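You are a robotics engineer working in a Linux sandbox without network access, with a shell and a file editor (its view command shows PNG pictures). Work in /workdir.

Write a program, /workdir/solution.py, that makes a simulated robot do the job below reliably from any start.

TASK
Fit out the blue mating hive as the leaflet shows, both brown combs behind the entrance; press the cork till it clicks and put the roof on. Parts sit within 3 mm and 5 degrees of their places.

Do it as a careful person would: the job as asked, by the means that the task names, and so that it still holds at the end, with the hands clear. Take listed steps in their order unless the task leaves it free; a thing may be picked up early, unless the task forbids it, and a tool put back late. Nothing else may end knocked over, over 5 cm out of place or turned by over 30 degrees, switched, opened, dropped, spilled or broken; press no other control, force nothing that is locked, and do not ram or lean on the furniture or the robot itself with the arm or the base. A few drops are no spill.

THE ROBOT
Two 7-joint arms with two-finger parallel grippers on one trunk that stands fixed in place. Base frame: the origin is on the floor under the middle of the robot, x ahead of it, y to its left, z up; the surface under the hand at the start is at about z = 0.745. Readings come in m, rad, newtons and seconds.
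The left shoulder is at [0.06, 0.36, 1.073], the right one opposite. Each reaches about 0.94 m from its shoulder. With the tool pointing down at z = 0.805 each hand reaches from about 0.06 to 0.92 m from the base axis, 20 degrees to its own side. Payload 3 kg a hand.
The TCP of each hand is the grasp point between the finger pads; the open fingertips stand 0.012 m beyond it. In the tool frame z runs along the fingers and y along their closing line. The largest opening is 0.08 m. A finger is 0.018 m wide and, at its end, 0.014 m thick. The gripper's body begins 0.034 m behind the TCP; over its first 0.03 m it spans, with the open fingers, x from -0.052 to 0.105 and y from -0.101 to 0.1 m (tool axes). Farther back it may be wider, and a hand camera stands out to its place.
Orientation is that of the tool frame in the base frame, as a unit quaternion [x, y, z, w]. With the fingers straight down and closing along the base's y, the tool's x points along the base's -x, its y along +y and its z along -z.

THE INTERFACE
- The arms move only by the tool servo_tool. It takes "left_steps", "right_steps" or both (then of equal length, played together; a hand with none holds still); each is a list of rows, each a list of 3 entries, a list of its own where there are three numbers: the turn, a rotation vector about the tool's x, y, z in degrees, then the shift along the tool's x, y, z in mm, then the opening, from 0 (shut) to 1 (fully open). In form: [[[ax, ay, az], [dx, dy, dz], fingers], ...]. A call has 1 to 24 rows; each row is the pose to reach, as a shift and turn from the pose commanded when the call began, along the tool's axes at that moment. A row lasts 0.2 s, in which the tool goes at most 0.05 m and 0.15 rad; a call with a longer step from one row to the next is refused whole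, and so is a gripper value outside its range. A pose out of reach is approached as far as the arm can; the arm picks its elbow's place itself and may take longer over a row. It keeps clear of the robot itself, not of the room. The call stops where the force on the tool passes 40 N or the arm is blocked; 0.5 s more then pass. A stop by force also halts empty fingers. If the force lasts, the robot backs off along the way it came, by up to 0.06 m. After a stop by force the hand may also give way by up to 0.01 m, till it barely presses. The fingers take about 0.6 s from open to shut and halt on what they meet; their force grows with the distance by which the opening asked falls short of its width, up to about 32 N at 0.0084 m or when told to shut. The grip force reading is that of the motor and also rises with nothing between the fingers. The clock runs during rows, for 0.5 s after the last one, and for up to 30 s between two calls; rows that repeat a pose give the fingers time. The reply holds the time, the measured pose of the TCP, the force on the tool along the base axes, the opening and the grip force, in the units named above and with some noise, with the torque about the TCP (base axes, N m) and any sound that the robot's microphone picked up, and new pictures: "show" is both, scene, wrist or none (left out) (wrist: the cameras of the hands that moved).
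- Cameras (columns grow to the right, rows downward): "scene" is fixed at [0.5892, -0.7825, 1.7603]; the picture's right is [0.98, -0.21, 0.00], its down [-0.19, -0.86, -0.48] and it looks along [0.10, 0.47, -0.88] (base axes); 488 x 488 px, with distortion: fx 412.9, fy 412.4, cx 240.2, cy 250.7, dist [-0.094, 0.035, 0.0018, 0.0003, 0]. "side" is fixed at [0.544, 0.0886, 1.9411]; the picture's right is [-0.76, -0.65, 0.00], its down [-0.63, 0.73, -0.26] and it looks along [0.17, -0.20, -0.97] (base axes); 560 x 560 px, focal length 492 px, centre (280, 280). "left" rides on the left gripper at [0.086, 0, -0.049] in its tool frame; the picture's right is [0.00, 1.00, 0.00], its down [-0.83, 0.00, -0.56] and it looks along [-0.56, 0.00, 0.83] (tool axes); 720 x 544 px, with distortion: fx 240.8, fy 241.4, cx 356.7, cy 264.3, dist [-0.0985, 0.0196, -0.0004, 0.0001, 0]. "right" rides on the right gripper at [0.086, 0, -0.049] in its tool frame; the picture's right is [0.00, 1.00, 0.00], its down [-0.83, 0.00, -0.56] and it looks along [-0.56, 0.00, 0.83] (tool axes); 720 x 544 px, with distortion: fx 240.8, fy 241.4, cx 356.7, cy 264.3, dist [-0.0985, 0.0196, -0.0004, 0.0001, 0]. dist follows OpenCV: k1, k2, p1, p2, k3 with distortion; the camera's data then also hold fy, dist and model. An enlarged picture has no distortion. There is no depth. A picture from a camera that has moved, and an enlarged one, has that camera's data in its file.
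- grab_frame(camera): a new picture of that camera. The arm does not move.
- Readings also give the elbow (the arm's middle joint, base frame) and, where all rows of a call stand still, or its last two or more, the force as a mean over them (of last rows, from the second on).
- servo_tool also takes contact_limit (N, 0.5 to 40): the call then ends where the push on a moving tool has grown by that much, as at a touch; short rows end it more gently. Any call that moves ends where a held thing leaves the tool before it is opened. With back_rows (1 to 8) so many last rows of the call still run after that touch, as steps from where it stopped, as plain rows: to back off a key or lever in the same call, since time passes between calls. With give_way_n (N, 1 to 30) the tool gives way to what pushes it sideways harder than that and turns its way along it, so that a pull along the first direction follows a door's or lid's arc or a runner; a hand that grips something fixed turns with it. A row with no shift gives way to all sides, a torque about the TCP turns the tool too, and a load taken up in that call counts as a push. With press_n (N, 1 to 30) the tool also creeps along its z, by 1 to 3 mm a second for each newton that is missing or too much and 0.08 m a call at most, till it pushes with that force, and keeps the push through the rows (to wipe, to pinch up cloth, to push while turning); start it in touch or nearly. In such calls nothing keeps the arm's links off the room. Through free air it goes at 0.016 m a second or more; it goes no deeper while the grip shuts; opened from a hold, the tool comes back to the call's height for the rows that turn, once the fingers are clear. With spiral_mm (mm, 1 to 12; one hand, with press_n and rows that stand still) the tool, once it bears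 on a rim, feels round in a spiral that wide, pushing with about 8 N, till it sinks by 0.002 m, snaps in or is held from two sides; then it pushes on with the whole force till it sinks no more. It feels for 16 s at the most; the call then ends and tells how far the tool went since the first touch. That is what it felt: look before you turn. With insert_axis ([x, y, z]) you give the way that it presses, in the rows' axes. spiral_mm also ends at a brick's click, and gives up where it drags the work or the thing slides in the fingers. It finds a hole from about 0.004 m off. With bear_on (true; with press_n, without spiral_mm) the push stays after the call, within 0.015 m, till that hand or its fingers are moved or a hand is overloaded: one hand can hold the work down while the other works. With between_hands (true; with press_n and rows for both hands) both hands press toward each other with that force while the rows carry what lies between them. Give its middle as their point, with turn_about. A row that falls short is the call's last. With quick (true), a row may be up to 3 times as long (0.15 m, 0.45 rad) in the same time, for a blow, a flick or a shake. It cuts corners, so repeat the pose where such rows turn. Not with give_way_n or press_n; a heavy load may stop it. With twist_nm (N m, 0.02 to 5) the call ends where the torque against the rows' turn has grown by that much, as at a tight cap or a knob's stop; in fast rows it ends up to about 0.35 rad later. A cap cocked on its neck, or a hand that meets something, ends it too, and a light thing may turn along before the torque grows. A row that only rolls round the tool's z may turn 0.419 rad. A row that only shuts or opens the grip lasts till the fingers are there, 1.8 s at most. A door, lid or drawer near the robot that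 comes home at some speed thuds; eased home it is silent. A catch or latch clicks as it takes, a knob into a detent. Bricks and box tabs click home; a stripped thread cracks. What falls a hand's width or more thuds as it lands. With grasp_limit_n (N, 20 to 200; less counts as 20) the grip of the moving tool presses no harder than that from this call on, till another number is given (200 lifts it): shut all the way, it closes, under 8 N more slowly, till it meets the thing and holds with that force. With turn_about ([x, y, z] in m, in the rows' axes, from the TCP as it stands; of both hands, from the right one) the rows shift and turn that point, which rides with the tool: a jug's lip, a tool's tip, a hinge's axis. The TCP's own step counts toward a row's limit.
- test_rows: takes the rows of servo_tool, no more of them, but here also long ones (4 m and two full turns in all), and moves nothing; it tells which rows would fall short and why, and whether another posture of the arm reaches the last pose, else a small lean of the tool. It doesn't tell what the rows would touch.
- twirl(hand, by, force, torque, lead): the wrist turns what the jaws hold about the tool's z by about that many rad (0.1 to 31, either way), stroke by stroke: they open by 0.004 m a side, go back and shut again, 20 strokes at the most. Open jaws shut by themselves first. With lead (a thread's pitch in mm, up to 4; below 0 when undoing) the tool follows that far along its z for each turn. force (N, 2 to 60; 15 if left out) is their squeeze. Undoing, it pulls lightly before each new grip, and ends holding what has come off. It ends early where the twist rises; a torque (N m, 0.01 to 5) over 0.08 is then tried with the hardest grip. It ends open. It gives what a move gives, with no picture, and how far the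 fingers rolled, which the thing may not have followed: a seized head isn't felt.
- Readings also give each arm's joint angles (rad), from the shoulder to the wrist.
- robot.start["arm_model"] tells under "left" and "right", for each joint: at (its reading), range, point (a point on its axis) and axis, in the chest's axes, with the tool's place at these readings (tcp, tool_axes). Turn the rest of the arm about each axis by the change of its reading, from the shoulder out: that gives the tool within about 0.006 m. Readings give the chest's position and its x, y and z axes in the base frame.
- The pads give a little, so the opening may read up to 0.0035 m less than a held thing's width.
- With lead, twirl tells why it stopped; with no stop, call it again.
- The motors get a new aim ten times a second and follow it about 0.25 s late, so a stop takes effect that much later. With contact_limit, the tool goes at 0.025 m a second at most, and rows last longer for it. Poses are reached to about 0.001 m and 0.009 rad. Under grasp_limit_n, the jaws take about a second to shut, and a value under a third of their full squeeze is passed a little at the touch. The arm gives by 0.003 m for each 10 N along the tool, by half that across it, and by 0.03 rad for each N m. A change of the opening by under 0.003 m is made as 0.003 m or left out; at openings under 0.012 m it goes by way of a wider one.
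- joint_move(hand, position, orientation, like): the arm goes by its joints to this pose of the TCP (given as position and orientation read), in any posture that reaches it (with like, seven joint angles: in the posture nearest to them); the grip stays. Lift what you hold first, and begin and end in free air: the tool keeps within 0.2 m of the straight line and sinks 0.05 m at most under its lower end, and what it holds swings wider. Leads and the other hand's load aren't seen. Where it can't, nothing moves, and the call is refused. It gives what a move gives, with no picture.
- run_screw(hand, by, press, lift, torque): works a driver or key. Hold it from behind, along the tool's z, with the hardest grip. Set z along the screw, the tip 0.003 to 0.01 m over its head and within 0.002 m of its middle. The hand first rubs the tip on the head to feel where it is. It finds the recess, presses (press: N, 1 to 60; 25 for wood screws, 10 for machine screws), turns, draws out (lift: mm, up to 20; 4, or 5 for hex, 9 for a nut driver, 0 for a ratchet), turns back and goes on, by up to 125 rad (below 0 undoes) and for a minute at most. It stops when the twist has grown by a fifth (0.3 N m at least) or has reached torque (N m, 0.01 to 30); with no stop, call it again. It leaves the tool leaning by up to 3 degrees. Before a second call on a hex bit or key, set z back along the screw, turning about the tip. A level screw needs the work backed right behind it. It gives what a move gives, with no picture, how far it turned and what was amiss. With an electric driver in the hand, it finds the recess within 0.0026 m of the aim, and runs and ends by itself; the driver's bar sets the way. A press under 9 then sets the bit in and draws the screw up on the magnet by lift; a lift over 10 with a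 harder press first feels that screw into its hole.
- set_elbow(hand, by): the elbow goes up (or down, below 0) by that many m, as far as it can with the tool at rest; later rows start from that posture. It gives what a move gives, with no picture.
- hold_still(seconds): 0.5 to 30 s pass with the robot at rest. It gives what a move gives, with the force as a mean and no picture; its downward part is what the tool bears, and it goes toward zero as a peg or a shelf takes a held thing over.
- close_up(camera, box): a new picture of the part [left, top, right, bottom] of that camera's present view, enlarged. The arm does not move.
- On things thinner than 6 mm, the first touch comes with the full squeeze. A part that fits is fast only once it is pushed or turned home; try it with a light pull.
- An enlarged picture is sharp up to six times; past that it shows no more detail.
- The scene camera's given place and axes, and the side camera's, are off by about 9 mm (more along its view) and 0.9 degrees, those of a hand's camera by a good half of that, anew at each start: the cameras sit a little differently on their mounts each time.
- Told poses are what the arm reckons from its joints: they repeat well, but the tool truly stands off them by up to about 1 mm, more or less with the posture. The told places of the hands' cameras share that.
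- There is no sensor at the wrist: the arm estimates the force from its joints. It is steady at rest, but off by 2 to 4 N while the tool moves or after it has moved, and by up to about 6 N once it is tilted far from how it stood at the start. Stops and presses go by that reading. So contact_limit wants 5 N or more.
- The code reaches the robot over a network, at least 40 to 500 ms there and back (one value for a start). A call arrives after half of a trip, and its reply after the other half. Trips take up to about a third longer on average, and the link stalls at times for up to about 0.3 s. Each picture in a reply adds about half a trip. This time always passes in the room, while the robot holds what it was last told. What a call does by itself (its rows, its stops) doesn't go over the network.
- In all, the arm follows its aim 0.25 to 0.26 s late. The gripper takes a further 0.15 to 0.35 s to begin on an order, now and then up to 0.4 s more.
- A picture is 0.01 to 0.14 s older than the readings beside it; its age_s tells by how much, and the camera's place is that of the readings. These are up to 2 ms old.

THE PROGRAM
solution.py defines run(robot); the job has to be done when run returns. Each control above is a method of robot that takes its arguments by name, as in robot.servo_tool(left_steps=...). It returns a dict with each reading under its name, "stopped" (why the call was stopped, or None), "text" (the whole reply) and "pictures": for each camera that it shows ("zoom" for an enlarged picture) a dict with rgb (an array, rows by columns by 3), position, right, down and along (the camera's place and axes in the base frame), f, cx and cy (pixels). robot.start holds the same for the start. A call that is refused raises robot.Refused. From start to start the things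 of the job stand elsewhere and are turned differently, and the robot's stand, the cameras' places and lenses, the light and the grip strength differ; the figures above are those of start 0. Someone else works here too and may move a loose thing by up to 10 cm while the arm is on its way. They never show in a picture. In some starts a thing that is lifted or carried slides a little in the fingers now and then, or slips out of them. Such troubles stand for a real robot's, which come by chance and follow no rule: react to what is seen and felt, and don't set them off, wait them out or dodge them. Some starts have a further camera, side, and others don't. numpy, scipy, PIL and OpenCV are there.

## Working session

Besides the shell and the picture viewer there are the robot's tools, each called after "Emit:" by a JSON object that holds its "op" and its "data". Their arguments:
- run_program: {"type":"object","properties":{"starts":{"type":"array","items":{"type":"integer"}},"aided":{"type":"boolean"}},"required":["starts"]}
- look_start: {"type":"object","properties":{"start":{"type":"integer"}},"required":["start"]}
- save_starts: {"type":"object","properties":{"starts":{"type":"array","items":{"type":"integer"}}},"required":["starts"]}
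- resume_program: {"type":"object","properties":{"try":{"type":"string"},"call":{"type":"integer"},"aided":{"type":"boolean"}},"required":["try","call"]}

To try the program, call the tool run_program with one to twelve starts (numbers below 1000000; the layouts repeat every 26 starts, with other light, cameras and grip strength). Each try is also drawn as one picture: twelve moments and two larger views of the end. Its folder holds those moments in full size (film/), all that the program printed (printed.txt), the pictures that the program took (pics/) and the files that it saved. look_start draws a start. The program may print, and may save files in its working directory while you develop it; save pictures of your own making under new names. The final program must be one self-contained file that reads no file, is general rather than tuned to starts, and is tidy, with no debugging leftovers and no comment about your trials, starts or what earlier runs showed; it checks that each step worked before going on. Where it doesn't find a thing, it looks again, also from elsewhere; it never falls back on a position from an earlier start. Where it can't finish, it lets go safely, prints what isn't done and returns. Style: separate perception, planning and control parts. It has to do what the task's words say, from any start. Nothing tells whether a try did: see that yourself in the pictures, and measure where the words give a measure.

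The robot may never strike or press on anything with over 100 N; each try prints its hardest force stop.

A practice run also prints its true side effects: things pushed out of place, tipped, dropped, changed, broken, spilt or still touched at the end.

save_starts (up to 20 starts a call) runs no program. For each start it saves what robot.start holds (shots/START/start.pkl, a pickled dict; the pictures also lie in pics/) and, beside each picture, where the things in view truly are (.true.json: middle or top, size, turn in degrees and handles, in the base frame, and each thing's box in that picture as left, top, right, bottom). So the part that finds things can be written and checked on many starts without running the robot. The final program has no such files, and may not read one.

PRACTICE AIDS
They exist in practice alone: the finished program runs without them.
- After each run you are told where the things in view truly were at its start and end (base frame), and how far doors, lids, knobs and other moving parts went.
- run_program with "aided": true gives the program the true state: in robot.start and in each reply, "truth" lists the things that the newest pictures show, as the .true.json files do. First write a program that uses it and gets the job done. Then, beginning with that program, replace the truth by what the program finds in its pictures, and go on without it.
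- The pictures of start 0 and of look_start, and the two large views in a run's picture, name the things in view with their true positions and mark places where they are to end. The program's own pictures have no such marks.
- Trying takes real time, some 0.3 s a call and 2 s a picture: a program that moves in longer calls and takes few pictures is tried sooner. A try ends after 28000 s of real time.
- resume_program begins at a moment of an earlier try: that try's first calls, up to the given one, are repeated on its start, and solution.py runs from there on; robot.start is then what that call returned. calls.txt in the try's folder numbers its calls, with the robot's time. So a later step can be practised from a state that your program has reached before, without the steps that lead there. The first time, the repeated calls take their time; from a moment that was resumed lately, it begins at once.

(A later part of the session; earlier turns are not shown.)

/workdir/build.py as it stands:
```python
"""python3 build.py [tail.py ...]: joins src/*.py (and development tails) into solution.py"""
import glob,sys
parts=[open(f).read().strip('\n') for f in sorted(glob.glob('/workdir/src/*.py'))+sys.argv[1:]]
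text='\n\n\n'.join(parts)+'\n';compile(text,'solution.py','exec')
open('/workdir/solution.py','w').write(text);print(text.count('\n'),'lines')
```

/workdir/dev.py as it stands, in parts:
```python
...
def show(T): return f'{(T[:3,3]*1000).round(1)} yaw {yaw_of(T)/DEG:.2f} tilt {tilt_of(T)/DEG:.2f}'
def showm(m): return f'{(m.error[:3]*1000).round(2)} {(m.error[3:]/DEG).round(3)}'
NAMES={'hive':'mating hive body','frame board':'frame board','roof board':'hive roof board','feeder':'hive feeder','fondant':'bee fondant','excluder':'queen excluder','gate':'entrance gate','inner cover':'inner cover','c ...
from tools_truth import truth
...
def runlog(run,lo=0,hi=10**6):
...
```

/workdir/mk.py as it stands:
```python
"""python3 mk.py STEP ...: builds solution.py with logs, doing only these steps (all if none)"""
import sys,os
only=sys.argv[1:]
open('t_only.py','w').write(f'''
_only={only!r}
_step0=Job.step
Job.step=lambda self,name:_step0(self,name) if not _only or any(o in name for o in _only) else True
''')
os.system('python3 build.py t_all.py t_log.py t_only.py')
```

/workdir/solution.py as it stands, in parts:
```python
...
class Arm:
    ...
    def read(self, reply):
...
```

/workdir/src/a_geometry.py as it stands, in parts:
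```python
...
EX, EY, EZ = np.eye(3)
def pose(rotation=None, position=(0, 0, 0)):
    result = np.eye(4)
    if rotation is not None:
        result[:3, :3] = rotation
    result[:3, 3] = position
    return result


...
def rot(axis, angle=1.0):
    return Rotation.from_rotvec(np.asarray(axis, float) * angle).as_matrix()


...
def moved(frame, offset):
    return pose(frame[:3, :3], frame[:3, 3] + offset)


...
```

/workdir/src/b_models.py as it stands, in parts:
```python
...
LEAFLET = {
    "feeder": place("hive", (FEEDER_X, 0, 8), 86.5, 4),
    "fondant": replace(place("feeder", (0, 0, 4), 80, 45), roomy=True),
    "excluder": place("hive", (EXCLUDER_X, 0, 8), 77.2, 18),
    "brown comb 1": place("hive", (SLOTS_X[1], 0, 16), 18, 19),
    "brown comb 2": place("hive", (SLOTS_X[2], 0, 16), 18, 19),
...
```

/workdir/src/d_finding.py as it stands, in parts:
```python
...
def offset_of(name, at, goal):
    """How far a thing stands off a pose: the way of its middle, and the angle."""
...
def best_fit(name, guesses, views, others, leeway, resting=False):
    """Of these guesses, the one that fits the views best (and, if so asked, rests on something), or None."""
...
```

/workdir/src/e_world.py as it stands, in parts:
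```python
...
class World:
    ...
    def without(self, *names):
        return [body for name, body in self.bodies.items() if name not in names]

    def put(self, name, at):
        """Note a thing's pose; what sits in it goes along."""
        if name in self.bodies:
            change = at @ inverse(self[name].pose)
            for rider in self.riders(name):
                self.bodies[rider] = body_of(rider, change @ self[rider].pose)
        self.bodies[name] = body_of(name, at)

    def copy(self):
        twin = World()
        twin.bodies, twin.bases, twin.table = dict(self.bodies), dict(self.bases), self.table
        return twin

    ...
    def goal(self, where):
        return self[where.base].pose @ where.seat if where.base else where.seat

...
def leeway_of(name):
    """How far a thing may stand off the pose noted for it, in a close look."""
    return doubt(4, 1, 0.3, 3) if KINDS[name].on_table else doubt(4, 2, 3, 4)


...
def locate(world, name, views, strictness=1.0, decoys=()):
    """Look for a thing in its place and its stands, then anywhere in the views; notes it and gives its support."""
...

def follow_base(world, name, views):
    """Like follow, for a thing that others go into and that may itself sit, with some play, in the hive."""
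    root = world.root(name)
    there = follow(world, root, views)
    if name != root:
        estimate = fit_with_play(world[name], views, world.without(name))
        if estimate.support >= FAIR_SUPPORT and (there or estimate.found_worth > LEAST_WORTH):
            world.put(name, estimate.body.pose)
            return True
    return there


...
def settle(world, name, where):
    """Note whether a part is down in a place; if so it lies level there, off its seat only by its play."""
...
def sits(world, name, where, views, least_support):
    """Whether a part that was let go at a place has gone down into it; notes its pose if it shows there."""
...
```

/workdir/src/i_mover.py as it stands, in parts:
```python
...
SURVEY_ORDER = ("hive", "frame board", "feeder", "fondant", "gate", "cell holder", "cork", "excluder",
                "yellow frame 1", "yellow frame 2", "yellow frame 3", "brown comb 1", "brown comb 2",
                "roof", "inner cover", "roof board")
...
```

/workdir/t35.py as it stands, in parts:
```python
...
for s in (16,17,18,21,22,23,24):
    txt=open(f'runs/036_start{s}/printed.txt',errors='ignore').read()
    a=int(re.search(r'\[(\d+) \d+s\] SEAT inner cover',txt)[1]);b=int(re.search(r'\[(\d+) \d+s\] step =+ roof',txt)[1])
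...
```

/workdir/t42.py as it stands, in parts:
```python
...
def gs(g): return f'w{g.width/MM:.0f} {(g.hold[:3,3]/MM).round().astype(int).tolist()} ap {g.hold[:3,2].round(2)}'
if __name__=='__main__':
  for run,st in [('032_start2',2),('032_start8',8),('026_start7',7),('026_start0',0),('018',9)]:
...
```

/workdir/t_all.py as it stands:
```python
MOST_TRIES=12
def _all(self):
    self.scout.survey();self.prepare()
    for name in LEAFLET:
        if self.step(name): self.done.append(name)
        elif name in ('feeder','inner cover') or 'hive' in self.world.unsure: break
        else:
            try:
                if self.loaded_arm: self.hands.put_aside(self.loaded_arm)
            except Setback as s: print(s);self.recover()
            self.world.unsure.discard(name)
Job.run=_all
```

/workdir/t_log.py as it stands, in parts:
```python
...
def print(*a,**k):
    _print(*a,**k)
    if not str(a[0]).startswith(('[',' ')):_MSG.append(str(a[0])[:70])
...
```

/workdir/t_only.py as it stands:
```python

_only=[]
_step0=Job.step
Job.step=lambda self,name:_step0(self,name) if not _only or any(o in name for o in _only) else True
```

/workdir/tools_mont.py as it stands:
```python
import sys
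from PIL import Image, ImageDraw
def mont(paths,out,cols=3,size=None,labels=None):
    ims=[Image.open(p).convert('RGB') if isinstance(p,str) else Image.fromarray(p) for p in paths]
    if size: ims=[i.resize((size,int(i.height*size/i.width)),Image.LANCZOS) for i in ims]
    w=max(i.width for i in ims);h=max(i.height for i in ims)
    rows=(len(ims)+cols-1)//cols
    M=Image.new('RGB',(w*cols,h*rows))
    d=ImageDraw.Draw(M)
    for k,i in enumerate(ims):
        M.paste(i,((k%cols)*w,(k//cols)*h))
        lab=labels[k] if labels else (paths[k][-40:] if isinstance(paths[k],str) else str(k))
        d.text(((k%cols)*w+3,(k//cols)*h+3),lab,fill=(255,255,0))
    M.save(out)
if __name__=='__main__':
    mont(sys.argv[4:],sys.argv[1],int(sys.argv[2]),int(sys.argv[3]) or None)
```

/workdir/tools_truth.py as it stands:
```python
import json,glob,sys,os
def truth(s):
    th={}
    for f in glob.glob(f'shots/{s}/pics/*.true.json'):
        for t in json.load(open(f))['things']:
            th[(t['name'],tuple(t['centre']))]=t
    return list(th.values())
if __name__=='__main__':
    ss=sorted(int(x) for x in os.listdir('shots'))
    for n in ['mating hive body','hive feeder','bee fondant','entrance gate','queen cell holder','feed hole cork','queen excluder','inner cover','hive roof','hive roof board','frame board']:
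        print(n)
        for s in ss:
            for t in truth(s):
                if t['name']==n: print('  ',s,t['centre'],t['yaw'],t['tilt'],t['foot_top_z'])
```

View /workdir/v/m.png

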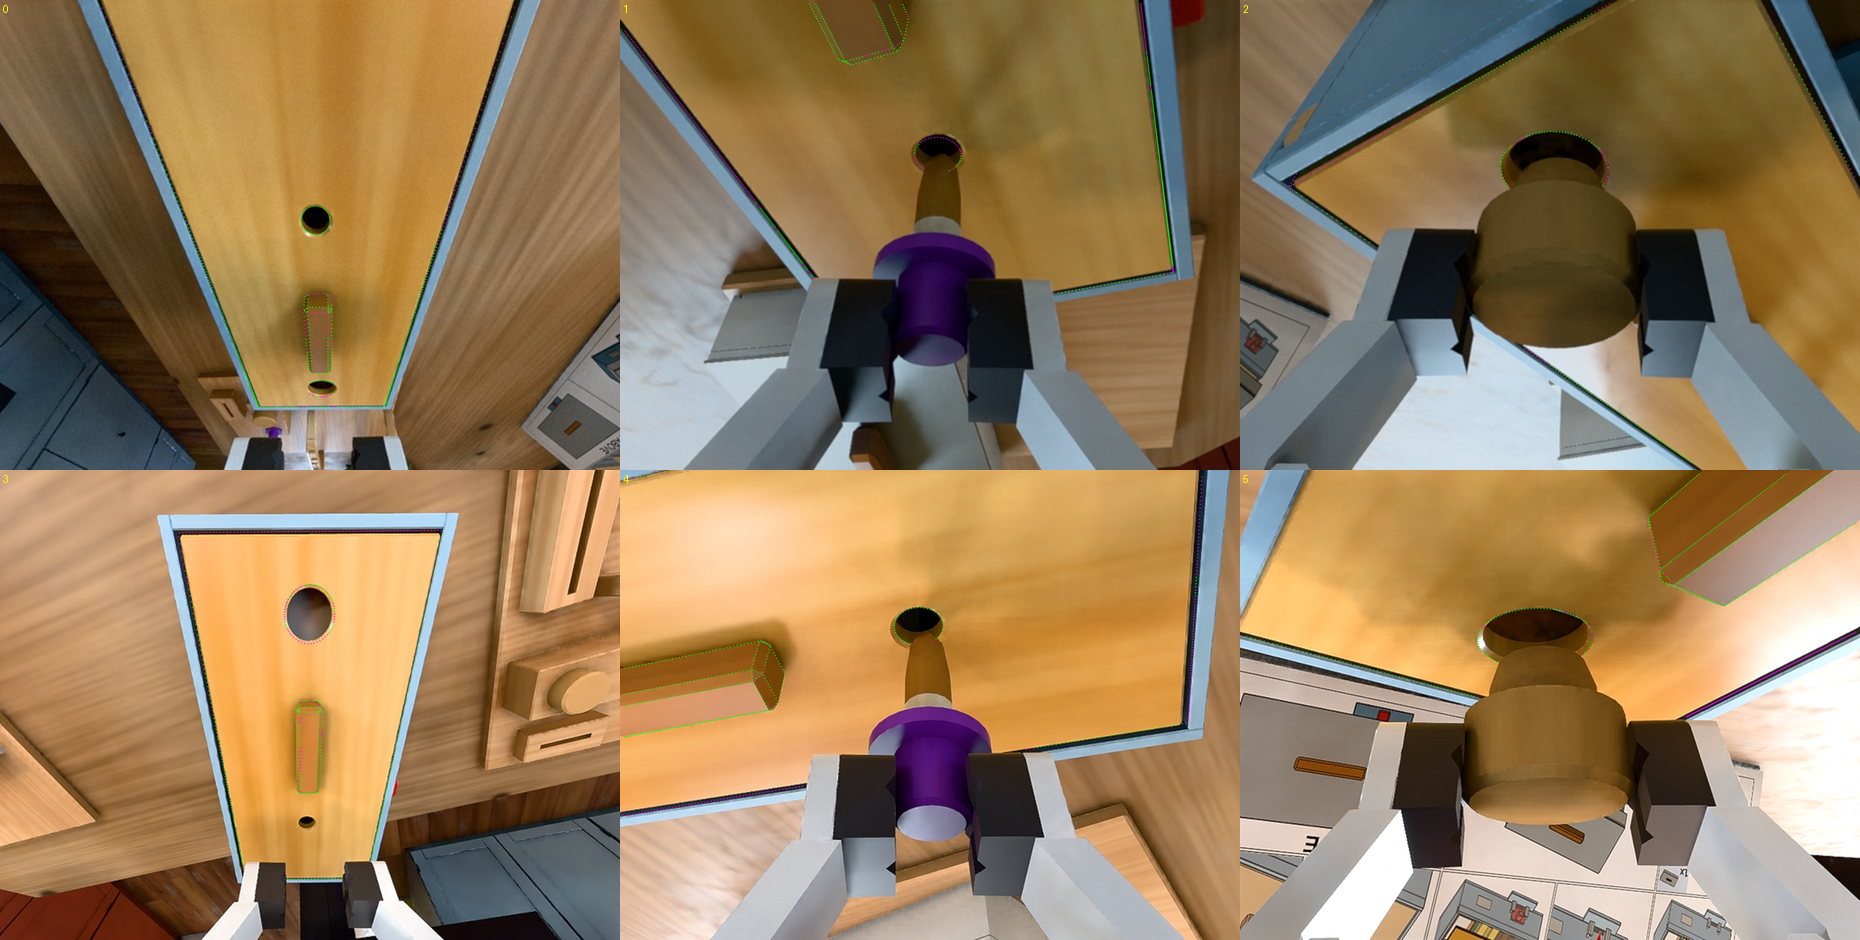

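```bash
cd /workdir; cat > t36.py <<'E'
from dev import *
from multiprocessing import Pool
def fresh(w):
    t=w.copy();t.table=None;return t
def a14():
    for s,n,sets in ((14,371,[(372,378),(394,405)]),(15,315,[(316,320),(338,349)]),(19,334,[(339,343)])):
        V,ms=runlog(f'036_start{s}',n-1,sets[-1][1])
        w=fresh(V[n].world);settle(w,'inner cover',LEAFLET['inner cover']);old=w['inner cover'].pose
        print(s,'follow_base',follow_base(w,'inner cover',[V[n]]),((w['inner cover'].pose-old)[:3,3]*1000).round(1))
        for lo,hi in sets:
            vs=[v for k,v in V.items() if lo<=k<=hi];w2=w.copy();t=time.time()
            print('   locate',len(vs),'%.2f'%locate(w2,'hive',vs),show(w2['hive'].pose),'%.0fs'%(time.time()-t))
            w2=w.copy();w2.put('hive',moved(w['hive'].pose@pose(rot(EZ,.2)),np.array([.04,-.05,0])));t=time.time()
            print('   displaced','%.2f'%locate(w2,'hive',vs),show(w2['hive'].pose),'%.0fs'%(time.time()-t))
def a20():
    for s,n,rng in((20,276,(277,284)),(19,286,(287,294)),(13,360,None),(24,321,None)):
        V,ms=runlog(f'036_start{s}',n-1,n+10)
        w=fresh(V[n].world);settle(w,'inner cover',LEAFLET['inner cover'])
        print(s,'sits',sits(w,'cork',LEAFLET['cork'],[V[n]],.5),offset_of('cork',w['cork'].pose,w.goal(LEAFLET['cork'])))
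    V,ms=runlog('036_start20',277,284);w=fresh(V[284].world);print('locate',locate(w,'cork',[V[282],V[284]]),w.bases.get('cork'),w['cork'].middle)
def stands():
    for s in range(13,25):
        V,ms=runlog(f'036_start{s}',0,60);ks=sorted(V);vs=[V[k] for k in ks[:5]];w=fresh(V[ks[11]].world);out=[]
        for name in SURVEY_ORDER:
            if w.bases.get(name)=='frame board':
                b=best_fit(name,[w[name].pose],vs,w.without(name),leeway_of(name));out.append(f'{name[:4]} {b.support:.2f}/{b.found_worth:.0f}')
        print(s,' '.join(out))
def call(f): globals()[f]();sys.stdout.flush()
if __name__=='__main__':
    with Pool(2) as p:p.map(call,['a14','a20','stands'],1)
E
export OMP_NUM_THREADS=1 OPENBLAS_NUM_THREADS=1; time python3 t36.py
```

```text
20 sits True (0.001148711074279508, 5.960464477539064e-08)
19 sits True (0.0015402433034357268, 0.0)
13 sits False (0.014066369634826853, 0.02827130672779831)
24 sits True (0.0008623669483733921, 0.0)
locate 0.8631551679555581 None [ 0.615 -0.17   0.848]
13 cell 0.84/161 cork 0.70/316 excl 0.67/236 yell 0.76/373 yell 0.64/321 yell 0.63/327 brow 0.78/408 brow 0.79/337
14 cork 0.72/362 excl 0.74/217 yell 0.65/331 yell 0.67/288 yell 0.71/240 brow 0.77/328 brow 0.82/270
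15 cell 0.81/191 cork 0.79/396 excl 0.70/187 yell 0.48/236 yell 0.56/229 yell 0.64/176 brow 0.67/296 brow 0.67/210
16 cell 0.85/225 cork 0.69/400 excl 0.60/200 yell 0.62/315 yell 0.59/303 yell 0.60/288 brow 0.77/325 brow 0.63/296
17 cork 0.79/356 excl 0.76/267 yell 0.61/329 yell 0.69/338 yell 0.61/305 brow 0.81/343 brow 0.76/392
18 cell 0.86/213 cork 0.73/400 excl 0.73/256 yell 0.70/351 yell 0.67/340 yell 0.70/336 brow 0.83/311 brow 0.70/343
19 gate 0.74/370 cork 0.79/365 excl 0.68/235 yell 0.65/330 yell 0.60/319 yell 0.64/320 brow 0.75/399 brow 0.78/321
20 gate 0.83/410 cell 0.84/182 cork 0.73/370 excl 0.68/218 yell 0.67/314 yell 0.55/263 yell 0.52/266 brow 0.78/319 brow 0.75/312
21 cork 0.80/371 excl 0.72/250 yell 0.62/301 yell 0.69/298 yell 0.60/292 brow 0.77/395 brow 0.76/283
22 cork 0.74/353 excl 0.70/237 yell 0.68/311 yell 0.56/281 yell 0.57/296 brow 0.77/336 brow 0.76/326
23 cell 0.86/237 cork 0.71/397 excl 0.58/195 yell 0.67/328 yell 0.62/308 yell 0.57/298 brow 0.73/323 brow 0.68/208
24 gate 0.83/330 cell 0.85/246 cork 0.75/440 excl 0.67/213 yell 0.64/296 yell 0.61/319 yell 0.54/299 brow 0.85/364 brow 0.82/382
14 follow_base True [-1.1  0.8 -0.6]
   locate 2 0.72 [ 695.4 -188.4  745.3] yaw 85.35 tilt 0.19 0s
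   displaced 0.78 [ 695.2 -188.3  745.2] yaw 85.35 tilt 0.04 3s
   locate 5 0.91 [ 695.  -188.   745.9] yaw 85.30 tilt 0.23 1s
   displaced 0.88 [ 695.  -188.   745.3] yaw 85.27 tilt 0.07 7s
15 follow_base True [ 0.2 -1.1 -0. ]
   locate 2 0.59 [ 655.4 -181.9  745.2] yaw 57.99 tilt 0.27 3s
   displaced 0.58 [ 655.5 -181.7  745.1] yaw 57.99 tilt 0.10 3s
   locate 5 0.72 [ 655.4 -181.8  745.3] yaw 58.01 tilt 0.37 1s
   displaced 0.70 [ 655.5 -181.7  745. ] yaw 57.99 tilt 0.15 6s
19 follow_base True [-0.2 -2.4 -0.3]
   locate 2 0.78 [ 705.2 -135.1  745.1] yaw -95.64 tilt 0.03 0s
   displaced 0.77 [ 705.2 -135.1  745. ] yaw -95.64 tilt 0.03 2s
real	0m33.557s
user	0m52.849s
sys	0m3.802s
```

```bash
cd /workdir; python3 mk.py; python3 -c "import ast;ast.parse(open('solution.py').read())"; awk 'length>120' src/*.py | head
```

```text
3125 lines
```

Emit:
{"op": "run_program", "data": {"starts": [25,39,40,41,42,43,44,45,46,47,48,49]}}

```text
start 25: the program ran to its end; ended at 1014 s after 396 calls; force stops 0; side effects: none; picture: runs/037_start25/film.png
truly, at the start (base frame, m): mating hive body middle [0.76, -0.197, 0.795], turned -88.0 degrees; yellow foundation frame middle [0.796, -0.485, 0.804], turned -94.0 degrees; brown comb frame middle [0.787, -0.613, 0.804], turned -94.0 degrees; brown comb frame middle [0.8, -0.442, 0.804], turned -94.0 degrees; yellow foundation frame middle [0.793, -0.528, 0.804], turned -94.0 degrees; yellow foundation frame middle [0.79, -0.57, 0.804], turned -94.0 degrees; queen excluder middle [0.804, -0.389, 0.799], turned -94.0 degrees; hive feeder middle [0.638, -0.628, 0.799], turned 173.0 degrees; bee fondant middle [0.657, -0.513, 0.79], turned -94.0 degrees; entrance gate middle [0.594, -0.361,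 0.754], turned -121.0 degrees; inner cover middle [0.634, 0.183, 0.764], turned -100.0 degrees; queen cell holder middle [0.689, -0.441, 0.784], turned -94.0 degrees; hive roof middle [0.874, 0.076, 0.788], turned -93.0 degrees; feed hole cork middle [0.693, -0.386, 0.794], turned -94.0 degrees; hive roof board middle [0.805, 0.199, 0.751], turned -89.0 degrees
truly, at the end (base frame, m): mating hive body middle [0.662, -0.181, 0.795], turned -88.0 degrees; yellow foundation frame middle [0.673, -0.085, 0.799], turned -88.0 degrees; brown comb frame middle [0.675, -0.149, 0.799], turned -88.0 degrees; brown comb frame middle [0.673, -0.117, 0.799], turned -88.0 degrees; yellow foundation frame middle [0.675, -0.181, 0.799], turned -88.0 degrees; yellow foundation frame middle [0.677, -0.213, 0.799], turned -89.0 degrees; queen excluder middle [0.676, -0.232, 0.795], turned -88.0 degrees; hive feeder middle [0.676, -0.266, 0.795], turned 91.0 degrees; bee fondant middle [0.676, -0.265, 0.79], turned -89.0 degrees; entrance gate middle [0.602, -0.135, 0.779], turned -88.0 degrees; inner cover middle [0.675, -0.181, 0.849], turned -88.0 degrees; queen cell holder middle [0.672, -0.134, 0.838], turned -18.0 degrees; hive roof middle [0.675, -0.181, 0.862], turned -88.0 degrees; feed hole cork middle [0.677, -0.266, 0.847], turned -97.0 degrees; frame board middle [0.731, -0.499, 0.79], turned -94.0 degrees
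                                                                                                                                                                                                                                                                                                                                                                                                                                                                                                                                                                                                                                                                                                                                                                                                                                                                                                                                                                                                                                                                                                                                                                                                                                                                                                                                                                                                                                                                                                                                                                                                                                                                                                                                                                                                                                                                                                                                                                                                                                                                                                                                                                                                                                                                                                                                                                                                                                                          cell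 holder: the cell holder is not where it was|cell holder: the cell holder is not where it was|The hive is fitted out.
[396 2215s] end

start 39: the program ran to its end; ended at 816 s after 384 calls; force stops 0; side effects: none; picture: runs/037_start39/film.png
truly, at the start (base frame, m): mating hive body middle [0.761, -0.135, 0.795], turned 142.0 degrees; yellow foundation frame middle [0.845, -0.426, 0.804], turned -90.0 degrees; brown comb frame middle [0.845, -0.555, 0.804], turned -90.0 degrees; brown comb frame middle [0.845, -0.383, 0.804], turned -90.0 degrees; yellow foundation frame middle [0.845, -0.469, 0.804], turned -90.0 degrees; yellow foundation frame middle [0.845, -0.512, 0.804], turned -90.0 degrees; queen excluder middle [0.845, -0.33, 0.799], turned -90.0 degrees; hive feeder middle [0.68, -0.543, 0.799], turned 82.0 degrees; bee fondant middle [0.708, -0.465, 0.79], turned -90.0 degrees; entrance gate middle [0.638, -0.304, 0.75], turned -6.0 degrees; inner cover middle [0.702, 0.141, 0.767], turned -84.0 degrees; queen cell holder middle [0.735, -0.39, 0.784], turned -90.0 degrees; hive roof middle [0.939, 0.175, 0.786], turned -174.0 degrees; feed hole cork middle [0.735, -0.335, 0.794], turned -90.0 degrees
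truly, at the end (base frame, m): mating hive body middle [0.717, -0.108, 0.795], turned -173.0 degrees; yellow foundation frame middle [0.813, -0.11, 0.799], turned 7.0 degrees; brown comb frame middle [0.781, -0.114, 0.799], turned 7.0 degrees; brown comb frame middle [0.749, -0.117, 0.799], turned 7.0 degrees; yellow foundation frame middle [0.685, -0.125, 0.799], turned 7.0 degrees; yellow foundation frame middle [0.717, -0.12, 0.799], turned 7.0 degrees; queen excluder middle [0.666, -0.127, 0.795], turned 7.0 degrees; hive feeder middle [0.636, -0.131, 0.795], turned -173.0 degrees; bee fondant middle [0.636, -0.131, 0.79], turned 6.0 degrees; entrance gate middle [0.756, -0.044, 0.779], turned -173.0 degrees; inner cover middle [0.718, -0.122, 0.849], turned -173.0 degrees; queen cell holder middle [0.764, -0.117, 0.838], turned -82.0 degrees; hive roof middle [0.719, -0.118, 0.862], turned -173.0 degrees; feed hole cork middle [0.634, -0.132, 0.847], turned -74.0 degrees; frame board middle [0.78, -0.446, 0.79], turned -90.0 degrees
                                                                                                                                                                                                                                                                                                                                                                                                                                                                                                                                                                                                                                                                                                                                                                                                                                                                                                                                                                                                                                                                                                                                                                                                                                                                                                                                                                                              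                                                                                                                                                                                                                                                                                                                                                                                                                                                                                                                                                                                                                                                                                                                                                                                                                                                                                                                                                                                                                                                                                                                                                              The hive is fitted out.
[384 1968s] end

start 40: the program ran to its end; ended at 1898 s after 679 calls; force stops 0; side effects: none; picture: runs/037_start40/film.png
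truly, at the start (base frame, m): mating hive body middle [0.708, -0.189, 0.795], turned 85.0 degrees; yellow foundation frame middle [0.801, -0.496, 0.804], turned -92.0 degrees; brown comb frame middle [0.796, -0.624, 0.804], turned -92.0 degrees; brown comb frame middle [0.803, -0.453, 0.804], turned -92.0 degrees; yellow foundation frame middle [0.799, -0.539, 0.804], turned -92.0 degrees; yellow foundation frame middle [0.798, -0.582, 0.804], turned -92.0 degrees; queen excluder middle [0.805, -0.4, 0.799], turned -92.0 degrees; hive feeder middle [0.659, -0.609, 0.799], turned -92.0 degrees; bee fondant middle [0.663, -0.529, 0.79], turned -92.0 degrees; entrance gate middle [0.567, -0.413, 0.75], turned 0.0 degrees; inner cover middle [0.66, 0.129, 0.767], turned 53.0 degrees; queen cell holder middle [0.714, -0.498, 0.766], turned 13.0 degrees; hive roof middle [0.944, 0.181, 0.784], turned -95.0 degrees; feed hole cork middle [0.695, -0.4, 0.794], turned -92.0 degrees; hive roof board middle [0.785, 0.214, 0.751], turned -87.0 degrees
truly, at the end (base frame, m): mating hive body middle [0.708, -0.189, 0.795], turned 85.0 degrees; yellow foundation frame middle [0.695, -0.186, 0.799], turned -95.0 degrees; brown comb frame middle [0.694, -0.219, 0.799], turned -95.0 degrees; brown comb frame middle [0.691, -0.251, 0.799], turned -94.0 degrees; yellow foundation frame middle [0.697, -0.154, 0.799], turned -95.0 degrees; yellow foundation frame middle [0.688, -0.282, 0.799], turned -95.0 degrees; queen excluder middle [0.699, -0.136, 0.795], turned -95.0 degrees; hive feeder middle [0.701, -0.104, 0.795], turned -94.0 degrees; bee fondant middle [0.7, -0.105, 0.79], turned -94.0 degrees; entrance gate middle [0.762, -0.241, 0.779], turned 85.0 degrees; inner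 cover middle [0.695, -0.189, 0.849], turned 86.0 degrees; queen cell holder middle [0.692, -0.236, 0.838], turned -124.0 degrees; hive roof middle [0.695, -0.188, 0.862], turned -94.0 degrees; feed hole cork middle [0.702, -0.105, 0.847], turned -76.0 degrees; frame board middle [0.735, -0.512, 0.79], turned -92.0 degrees
                                                                                                                                                                                                                                                                                                                                                                                                                                                                                                                                                                                                                                                                                                                                                                                                                                                                                                                                                                                                                                                                                                                                                                                                                                                                                                                                                                                                                                                                                                                                                                                                                                                                                                                                                                                                                                                                                                                                                                                                                                                                                                                                                           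                                                                                   yellow frame 2: the right arm did not get there: stopped in row 7 (rig|cell holder: the right hand touched something on its way down|cell holder: the cell holder is not where it was|cell holder: the cell holder is not where it was|roof: the left arm did not get there: stopped in row 8 (left hand): th|The hive is fitted out.
[679 3273s] end

start 41: the program ran to its end; ended at 948 s after 405 calls; force stops 0; side effects: none; picture: runs/037_start41/film.png
truly, at the start (base frame, m): mating hive body middle [0.667, -0.189, 0.795], turned 58.0 degrees; yellow foundation frame middle [0.798, -0.51, 0.804], turned -91.0 degrees; brown comb frame middle [0.797, -0.639, 0.804], turned -91.0 degrees; brown comb frame middle [0.799, -0.467, 0.804], turned -91.0 degrees; yellow foundation frame middle [0.798, -0.553, 0.804], turned -91.0 degrees; yellow foundation frame middle [0.797, -0.596, 0.804], turned -91.0 degrees; queen excluder middle [0.799, -0.414, 0.799], turned -91.0 degrees; hive feeder middle [0.679, -0.684, 0.796], turned -132.0 degrees; bee fondant middle [0.661, -0.548, 0.79], turned -91.0 degrees; entrance gate middle [0.567, -0.489, 0.75], turned -95.0 degrees; inner cover middle [0.7, 0.126, 0.767], turned -79.0 degrees; queen cell holder middle [0.688, -0.473, 0.784], turned -91.0 degrees; hive roof middle [0.894, 0.119, 0.787], turned 114.0 degrees; feed hole cork middle [0.689, -0.418, 0.794], turned -91.0 degrees; frame board middle [0.733, -0.529, 0.79], turned -91.0 degrees; hive roof board middle [0.779, 0.142, 0.751], turned -79.0 degrees
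truly, at the end (base frame, m): mating hive body middle [0.666, -0.188, 0.795], turned 58.0 degrees; yellow foundation frame middle [0.605, -0.262, 0.799], turned -122.0 degrees; brown comb frame middle [0.638, -0.207, 0.799], turned 58.0 degrees; brown comb frame middle [0.622, -0.236, 0.799], turned -122.0 degrees; yellow foundation frame middle [0.656, -0.181, 0.799], turned 58.0 degrees; yellow foundation frame middle [0.673, -0.154, 0.799], turned 58.0 degrees; queen excluder middle [0.683, -0.137, 0.795], turned 58.0 degrees; hive feeder middle [0.7, -0.11, 0.795], turned 58.0 degrees; bee fondant middle [0.7, -0.11, 0.79], turned 60.0 degrees; entrance gate middle [0.691, -0.259, 0.779], turned 58.0 degrees; inner cover middle [0.655, -0.183, 0.849], turned 58.0 degrees; queen cell holder middle [0.629, -0.223, 0.838], turned -60.0 degrees; hive roof middle [0.656, -0.182, 0.862], turned 58.0 degrees; feed hole cork middle [0.699, -0.111, 0.847], turned -76.0 degrees; frame board middle [0.733, -0.529, 0.79], turned -91.0 degrees
                                                                                                                                                                                                                                                                                                                                                                                                                                                                                                                                                                                                                                                                                                                                                                                                                                                                                                                                                                                                                                                                                                                                                                                                                                                                                                                                                                                                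                                                                                                                                                                                                                                                                                                                                                                                                                                                                                                                                                                                                                                                                                                                                                                                                                                                                                                                                                                                                                                                                                                                  gate: the gate has shifted in the fingers|The hive is fitted out.
[405 2087s] end

start 42: the program ran to its end; ended at 807 s after 375 calls; force stops 0; side effects: none; picture: runs/037_start42/film.png
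truly, at the start (base frame, m): mating hive body middle [0.726, -0.1, 0.795], turned -87.0 degrees; yellow foundation frame middle [0.793, -0.411, 0.804], turned -84.0 degrees; brown comb frame middle [0.805, -0.539, 0.804], turned -84.0 degrees; brown comb frame middle [0.789, -0.368, 0.804], turned -84.0 degrees; yellow foundation frame middle [0.797, -0.454, 0.804], turned -84.0 degrees; yellow foundation frame middle [0.801, -0.497, 0.804], turned -84.0 degrees; queen excluder middle [0.784, -0.316, 0.799], turned -84.0 degrees; hive feeder middle [0.649, -0.53, 0.799], turned 51.0 degrees; bee fondant middle [0.633, -0.439, 0.79], turned -94.0 degrees; entrance gate middle [0.588, -0.308, 0.754], turned -63.0 degrees; inner cover middle [0.665, 0.194, 0.767], turned 53.0 degrees; queen cell holder middle [0.68, -0.386, 0.784], turned -84.0 degrees; hive roof middle [0.859, 0.228, 0.788], turned -95.0 degrees; feed hole cork middle [0.675, -0.331, 0.794], turned -84.0 degrees
truly, at the end (base frame, m): mating hive body middle [0.726, -0.1, 0.795], turned -87.0 degrees; yellow foundation frame middle [0.741, -0.133, 0.799], turned -87.0 degrees; brown comb frame middle [0.736, -0.037, 0.799], turned -87.0 degrees; brown comb frame middle [0.738, -0.069, 0.799], turned -87.0 degrees; yellow foundation frame middle [0.734, -0.005, 0.799], turned -87.0 degrees; yellow foundation frame middle [0.74, -0.101, 0.799], turned -87.0 degrees; queen excluder middle [0.742, -0.152, 0.795], turned -87.0 degrees; hive feeder middle [0.743, -0.185, 0.795], turned 93.0 degrees; bee fondant middle [0.743, -0.184, 0.79], turned -87.0 degrees; entrance gate middle [0.665, -0.056, 0.779], turned -87.0 degrees; inner cover middle [0.74, -0.101, 0.849], turned -87.0 degrees; queen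 cell holder middle [0.737, -0.054, 0.838], turned -55.0 degrees; hive roof middle [0.738, -0.1, 0.862], turned -87.0 degrees; feed hole cork middle [0.744, -0.185, 0.847], turned -71.0 degrees; frame board middle [0.73, -0.436, 0.79], turned -84.0 degrees
                                                                                                                                                                                                                                                                                                                                                                                                                                                                                                                                                                                                                                                                                                                                                                                                                                                                                                                                                                                                                                                                                                                                                                                                                                                                                                                                                                                                                                                                                                                                                                                                                                                                                                                                                                                                                                                                                                                                                                                                                                                                                                                                                                                                                               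                                                                                                                                                                                                                                                                      gate: the right hand touched something on its way down|The hive is fitted out.
[375 1874s] end

start 43: the program ran to its end; ended at 725 s after 345 calls; force stops 0; side effects: none; picture: runs/037_start43/film.png
truly, at the start (base frame, m): mating hive body middle [0.822, -0.181, 0.795], turned 4.0 degrees; yellow foundation frame middle [0.845, -0.426, 0.804], turned -90.0 degrees; brown comb frame middle [0.844, -0.555, 0.804], turned -90.0 degrees; brown comb frame middle [0.845, -0.384, 0.804], turned -90.0 degrees; yellow foundation frame middle [0.845, -0.469, 0.804], turned -90.0 degrees; yellow foundation frame middle [0.844, -0.512, 0.804], turned -90.0 degrees; queen excluder middle [0.845, -0.33, 0.799], turned -90.0 degrees; hive feeder middle [0.712, -0.554, 0.799], turned 33.0 degrees; bee fondant middle [0.673, -0.439, 0.79], turned 23.0 degrees; entrance gate middle [0.657, -0.302, 0.757], turned 41.0 degrees; inner cover middle [0.69, 0.133, 0.764], turned -86.0 degrees; queen cell holder middle [0.757, -0.458, 0.78], turned -44.0 degrees; hive roof middle [0.924, 0.24, 0.788], turned 9.0 degrees; feed hole cork middle [0.735, -0.336, 0.794], turned -90.0 degrees; frame board middle [0.78, -0.445, 0.79], turned -90.0 degrees; hive roof board middle [0.85, 0.27, 0.751], turned -90.0 degrees
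truly, at the end (base frame, m): mating hive body middle [0.747, -0.147, 0.795], turned -16.0 degrees; yellow foundation frame middle [0.659, -0.108, 0.799], turned -16.0 degrees; brown comb frame middle [0.689, -0.118, 0.799], turned -16.0 degrees; brown comb frame middle [0.721, -0.128, 0.799], turned -16.0 degrees; yellow foundation frame middle [0.751, -0.136, 0.799], turned -16.0 degrees; yellow foundation frame middle [0.782, -0.144, 0.799], turned -16.0 degrees; queen excluder middle [0.8, -0.149, 0.795], turned -16.0 degrees; hive feeder middle [0.832, -0.158, 0.795], turned 164.0 degrees; bee fondant middle [0.833, -0.158, 0.79], turned -18.0 degrees; entrance gate middle [0.685, -0.19, 0.779], turned -16.0 degrees; inner cover middle [0.751, -0.136, 0.849], turned -16.0 degrees; queen cell holder middle [0.705, -0.123, 0.838], turned 17.0 degrees; hive roof middle [0.75, -0.134, 0.862], turned -16.0 degrees; feed hole cork middle [0.832, -0.16, 0.847], turned -104.0 degrees; frame board middle [0.78, -0.445, 0.79], turned -90.0 degrees
                                                                                                                                                                                                                                                                                                                                                                                                                                                                                                                                                                                                                                                                                                                                                                                                                                                                                                                                                                                                                                                                                                                                                                                                                                                                                                                                                                                        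                                                                                                                                                                                                                                                                                                                                                                                                                                                                                                                                                                                                                                                                                                                                                                                                                                                                                                                                                                                                                                                                                                                                                                    The hive is fitted out.
[345 1776s] end

start 44: the program ran to its end; ended at 977 s after 433 calls; force stops 0; side effects: none; picture: runs/037_start44/film.png
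truly, at the start (base frame, m): mating hive body middle [0.764, -0.137, 0.795], turned 6.0 degrees; yellow foundation frame middle [0.794, -0.412, 0.804], turned -84.0 degrees; brown comb frame middle [0.807, -0.54, 0.804], turned -84.0 degrees; brown comb frame middle [0.79, -0.369, 0.804], turned -84.0 degrees; yellow foundation frame middle [0.798, -0.455, 0.804], turned -84.0 degrees; yellow foundation frame middle [0.802, -0.498, 0.804], turned -84.0 degrees; queen excluder middle [0.785, -0.318, 0.799], turned -84.0 degrees; hive feeder middle [0.691, -0.565, 0.799], turned 81.0 degrees; bee fondant middle [0.678, -0.451, 0.79], turned 131.0 degrees; entrance gate middle [0.597, -0.414, 0.759], turned -92.0 degrees; inner cover middle [0.653, 0.175, 0.767], turned 99.0 degrees; queen cell holder middle [0.681, -0.387, 0.784], turned -84.0 degrees; hive roof middle [0.917, 0.254, 0.788], turned -94.0 degrees; feed hole cork middle [0.676, -0.332, 0.794], turned -84.0 degrees; frame board middle [0.731, -0.437, 0.79], turned -84.0 degrees
truly, at the end (base frame, m): mating hive body middle [0.691, -0.132, 0.795], turned 6.0 degrees; yellow foundation frame middle [0.595, -0.129, 0.799], turned 6.0 degrees; brown comb frame middle [0.628, -0.125, 0.799], turned 6.0 degrees; brown comb frame middle [0.659, -0.123, 0.799], turned 5.0 degrees; yellow foundation frame middle [0.691, -0.118, 0.799], turned 5.0 degrees; yellow foundation frame middle [0.723, -0.115, 0.799], turned 6.0 degrees; queen excluder middle [0.741, -0.114, 0.795], turned 5.0 degrees; hive feeder middle [0.775, -0.111, 0.795], turned -175.0 degrees; bee fondant middle [0.774, -0.112, 0.79], turned -174.0 degrees; entrance gate middle [0.65, -0.195, 0.779], turned 6.0 degrees; inner cover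 middle [0.69, -0.12, 0.849], turned 5.0 degrees; queen cell holder middle [0.642, -0.125, 0.837], turned -69.0 degrees; hive roof middle [0.69, -0.12, 0.862], turned 5.0 degrees; feed hole cork middle [0.774, -0.112, 0.847], turned -26.0 degrees; frame board middle [0.731, -0.438, 0.79], turned -84.0 degrees
                                                                                                                                                                                                                                                                                                                                                                                                                                                                                                                                                                                                                                                                                                                                                                                                                                                                                                                                                                                                                                                                                                                                                                                                                                                                                                                                                                                                                                                                                                                                                                                                                                                                                                                                                                                                                                                                                                                                                                                                                                                                                                                                                                         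                                                                                                                                                                                                                                                                                                                                                                                   The hive is fitted out.
[433 2237s] end

start 45: the program ran to its end; ended at 706 s after 328 calls; force stops 0; side effects: none; picture: runs/037_start45/film.png
truly, at the start (base frame, m): mating hive body middle [0.75, -0.167, 0.795], turned -95.0 degrees; yellow foundation frame middle [0.845, -0.426, 0.804], turned -90.0 degrees; brown comb frame middle [0.845, -0.555, 0.804], turned -90.0 degrees; brown comb frame middle [0.845, -0.383, 0.804], turned -90.0 degrees; yellow foundation frame middle [0.845, -0.469, 0.804], turned -90.0 degrees; yellow foundation frame middle [0.845, -0.512, 0.804], turned -90.0 degrees; queen excluder middle [0.845, -0.331, 0.799], turned -90.0 degrees; hive feeder middle [0.684, -0.545, 0.799], turned 114.0 degrees; bee fondant middle [0.708, -0.465, 0.79], turned -90.0 degrees; entrance gate middle [0.663, -0.362, 0.782], turned -90.0 degrees; inner cover middle [0.686, 0.178, 0.765], turned -110.0 degrees; queen cell holder middle [0.725, -0.416, 0.784], turned -125.0 degrees; hive roof middle [0.887, 0.18, 0.788], turned 92.0 degrees; feed hole cork middle [0.735, -0.335, 0.794], turned -90.0 degrees; frame board middle [0.78, -0.445, 0.79], turned -90.0 degrees
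truly, at the end (base frame, m): mating hive body middle [0.708, -0.118, 0.795], turned -95.0 degrees; yellow foundation frame middle [0.73, -0.024, 0.799], turned -95.0 degrees; brown comb frame middle [0.726, -0.057, 0.799], turned -95.0 degrees; brown comb frame middle [0.724, -0.089, 0.799], turned -95.0 degrees; yellow foundation frame middle [0.718, -0.152, 0.799], turned -95.0 degrees; yellow foundation frame middle [0.721, -0.12, 0.799], turned -95.0 degrees; queen excluder middle [0.717, -0.17, 0.795], turned -95.0 degrees; hive feeder middle [0.713, -0.204, 0.795], turned 85.0 degrees; bee fondant middle [0.714, -0.205, 0.79], turned -96.0 degrees; entrance gate middle [0.654, -0.066, 0.779], turned -95.0 degrees; inner cover middle [0.72, -0.12, 0.849], turned -95.0 degrees; queen cell holder middle [0.725, -0.074, 0.837], turned -109.0 degrees; hive roof middle [0.72, -0.119, 0.862], turned 85.0 degrees; feed hole cork middle [0.713, -0.204, 0.847], turned -74.0 degrees; frame board middle [0.78, -0.445, 0.79], turned -90.0 degrees
                                                                                                                                                                                                                                                                                                                                                                                                                                                                                                                                                                                                                                                                                                                                                                                                                                                                                                                                                                                                                                                                                                                                                                                                                                                                                                                                                                                          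                                                                                                                                                                                                                                                                                                                                                                                                                                                                                                                                                                                                                                                                                                                                                                                                                                                                                                                                                                                                                                                                                                                                                                  The hive is fitted out.
[328 1703s] end

start 46: the program ran to its end; ended at 966 s after 412 calls; force stops 0; side effects: none; picture: runs/037_start46/film.png
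truly, at the start (base frame, m): mating hive body middle [0.699, -0.159, 0.795], turned 179.0 degrees; yellow foundation frame middle [0.795, -0.426, 0.804], turned -90.0 degrees; brown comb frame middle [0.795, -0.555, 0.804], turned -90.0 degrees; brown comb frame middle [0.795, -0.383, 0.804], turned -90.0 degrees; yellow foundation frame middle [0.795, -0.469, 0.804], turned -90.0 degrees; yellow foundation frame middle [0.795, -0.512, 0.804], turned -90.0 degrees; queen excluder middle [0.795, -0.331, 0.799], turned -90.0 degrees; hive feeder middle [0.664, -0.571, 0.799], turned 179.0 degrees; bee fondant middle [0.626, -0.467, 0.79], turned 60.0 degrees; entrance gate middle [0.613, -0.362, 0.782], turned -90.0 degrees; inner cover middle [0.667, 0.207, 0.767], turned -101.0 degrees; queen cell holder middle [0.685, -0.39, 0.784], turned -90.0 degrees; hive roof middle [0.925, 0.168, 0.786], turned -94.0 degrees; feed hole cork middle [0.685, -0.335, 0.794], turned -90.0 degrees; hive roof board middle [0.784, 0.203, 0.751], turned -94.0 degrees
truly, at the end (base frame, m): mating hive body middle [0.699, -0.159, 0.795], turned 179.0 degrees; yellow foundation frame middle [0.794, -0.173, 0.799], turned -1.0 degrees; brown comb frame middle [0.73, -0.171, 0.799], turned -1.0 degrees; brown comb frame middle [0.762, -0.172, 0.799], turned -1.0 degrees; yellow foundation frame middle [0.698, -0.172, 0.799], turned -1.0 degrees; yellow foundation frame middle [0.666, -0.171, 0.799], turned -1.0 degrees; queen excluder middle [0.646, -0.171, 0.795], turned -1.0 degrees; hive feeder middle [0.613, -0.171, 0.795], turned 179.0 degrees; bee fondant middle [0.613, -0.171, 0.79], turned 178.0 degrees; entrance gate middle [0.747, -0.101, 0.779], turned 179.0 degrees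; inner cover middle [0.699, -0.173, 0.849], turned 179.0 degrees; queen cell holder middle [0.746, -0.174, 0.838], turned -75.0 degrees; hive roof middle [0.834, 0.199, 0.788], turned -91.0 degrees; feed hole cork middle [0.615, -0.171, 0.847], turned -74.0 degrees; frame board middle [0.73, -0.445, 0.79], turned -90.0 degrees
                                                                                                                                                                                                                                                                                                                                                                                                                                                                                                                                                                                                                                                                                                                                                                                                                                                                                                                                                                                                                                                                                                                                                                                                                                                                                                                                                                                                                                                                                                                                                                                                                                                                                                                                                                                                                                                                                                                                                                                                                                                                                                                                                      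                                                                      inner cover: the inner cover is not where it was|roof: the hive is not where it was|roof: the hive is not where it was|roof: the hive is not where it was|roof: the hive is not where it was|roof: the hive is not where it was|roof: the hive is not where it was|roof: the hive is not where it was|roof: the hive is not where it was|Not done: roof
[412 1978s] end

start 47: the program ran to its end; ended at 1012 s after 438 calls; force stops 0; side effects: none; picture: runs/037_start47/film.png
truly, at the start (base frame, m): mating hive body middle [0.77, -0.062, 0.795], turned 115.0 degrees; yellow foundation frame middle [0.836, -0.427, 0.804], turned -94.0 degrees; brown comb frame middle [0.826, -0.555, 0.804], turned -94.0 degrees; brown comb frame middle [0.839, -0.384, 0.804], turned -94.0 degrees; yellow foundation frame middle [0.833, -0.469, 0.804], turned -94.0 degrees; yellow foundation frame middle [0.829, -0.512, 0.804], turned -94.0 degrees; queen excluder middle [0.843, -0.331, 0.799], turned -94.0 degrees; hive feeder middle [0.712, -0.54, 0.799], turned -92.0 degrees; bee fondant middle [0.696, -0.455, 0.79], turned -94.0 degrees; entrance gate middle [0.644, -0.36, 0.763], turned -89.0 degrees; inner cover middle [0.76, 0.223, 0.767], turned -81.0 degrees; queen cell holder middle [0.696, -0.389, 0.78], turned -76.0 degrees; hive roof middle [0.923, 0.25, 0.788], turned -93.0 degrees; feed hole cork middle [0.733, -0.327, 0.794], turned -94.0 degrees; hive roof board middle [0.853, 0.253, 0.751], turned -93.0 degrees
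truly, at the end (base frame, m): mating hive body middle [0.718, -0.095, 0.795], turned 69.0 degrees; yellow foundation frame middle [0.718, -0.06, 0.799], turned -111.0 degrees; brown comb frame middle [0.685, -0.149, 0.799], turned 69.0 degrees; brown comb frame middle [0.695, -0.12, 0.799], turned -111.0 degrees; yellow foundation frame middle [0.705, -0.09, 0.799], turned -111.0 degrees; yellow foundation frame middle [0.673, -0.179, 0.799], turned -110.0 degrees; queen excluder middle [0.725, -0.042, 0.795], turned -111.0 degrees; hive feeder middle [0.736, -0.011, 0.795], turned 68.0 degrees; bee fondant middle [0.735, -0.012, 0.79], turned 64.0 degrees; entrance gate middle [0.756, -0.159, 0.779], turned 69.0 degrees; inner cover middle [0.705, -0.092, 0.849], turned 69.0 degrees; queen cell holder middle [0.689, -0.136, 0.837], turned -60.0 degrees; hive roof middle [0.706, -0.09, 0.862], turned -110.0 degrees; feed hole cork middle [0.735, -0.013, 0.847], turned -49.0 degrees; frame board middle [0.77, -0.44, 0.79], turned -94.0 degrees
                                                                                                                                                                                                                                                                                                                                                                                                                                                                                                                                                                                                                                                                                                                                                                                                                                                                                                                                                                                                                                                                                                                                                                                                                                                                                                                                                                                        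                                                                                                                                                                                                                                                                                                                                                                                                                                                                                                                                                                                                                                                                                                                                                                                                                                                                                                                                                                                                                                                                                                                                                                    The hive is fitted out.
[438 2221s] end

start 48: the program ran to its end; ended at 1537 s after 539 calls; force stops 0; side effects: none; picture: runs/037_start48/film.png
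truly, at the start (base frame, m): mating hive body middle [0.746, -0.133, 0.795], turned -131.0 degrees; yellow foundation frame middle [0.83, -0.433, 0.804], turned -87.0 degrees; brown comb frame middle [0.835, -0.562, 0.804], turned -87.0 degrees; brown comb frame middle [0.828, -0.39, 0.804], turned -87.0 degrees; yellow foundation frame middle [0.831, -0.476, 0.804], turned -87.0 degrees; yellow foundation frame middle [0.833, -0.519, 0.804], turned -87.0 degrees; queen excluder middle [0.825, -0.337, 0.799], turned -87.0 degrees; hive feeder middle [0.698, -0.558, 0.799], turned -87.0 degrees; bee fondant middle [0.694, -0.478, 0.79], turned -87.0 degrees; entrance gate middle [0.664, -0.323, 0.76], turned -157.0 degrees; inner cover middle [0.721, 0.195, 0.767], turned -72.0 degrees; queen cell holder middle [0.714, -0.43, 0.783], turned -76.0 degrees; hive roof middle [0.903, 0.262, 0.788], turned -83.0 degrees; feed hole cork middle [0.716, -0.347, 0.794], turned -87.0 degrees; frame board middle [0.765, -0.455, 0.79], turned -87.0 degrees
truly, at the end (base frame, m): mating hive body middle [0.693, -0.106, 0.795], turned -85.0 degrees; yellow foundation frame middle [0.708, -0.137, 0.799], turned -85.0 degrees; brown comb frame middle [0.699, -0.041, 0.799], turned -85.0 degrees; brown comb frame middle [0.702, -0.074, 0.799], turned -85.0 degrees; yellow foundation frame middle [0.698, -0.01, 0.799], turned -85.0 degrees; yellow foundation frame middle [0.706, -0.106, 0.799], turned -85.0 degrees; queen excluder middle [0.709, -0.156, 0.795], turned -85.0 degrees; hive feeder middle [0.714, -0.19, 0.795], turned 95.0 degrees; bee fondant middle [0.714, -0.191, 0.79], turned -86.0 degrees; entrance gate middle [0.63, -0.063, 0.779], turned -85.0 degrees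; inner cover middle [0.705, -0.106, 0.849], turned -86.0 degrees; queen cell holder middle [0.702, -0.059, 0.838], turned -48.0 degrees; hive roof middle [0.706, -0.105, 0.862], turned -86.0 degrees; feed hole cork middle [0.711, -0.19, 0.847], turned -75.0 degrees; frame board middle [0.765, -0.451, 0.79], turned -88.0 degrees
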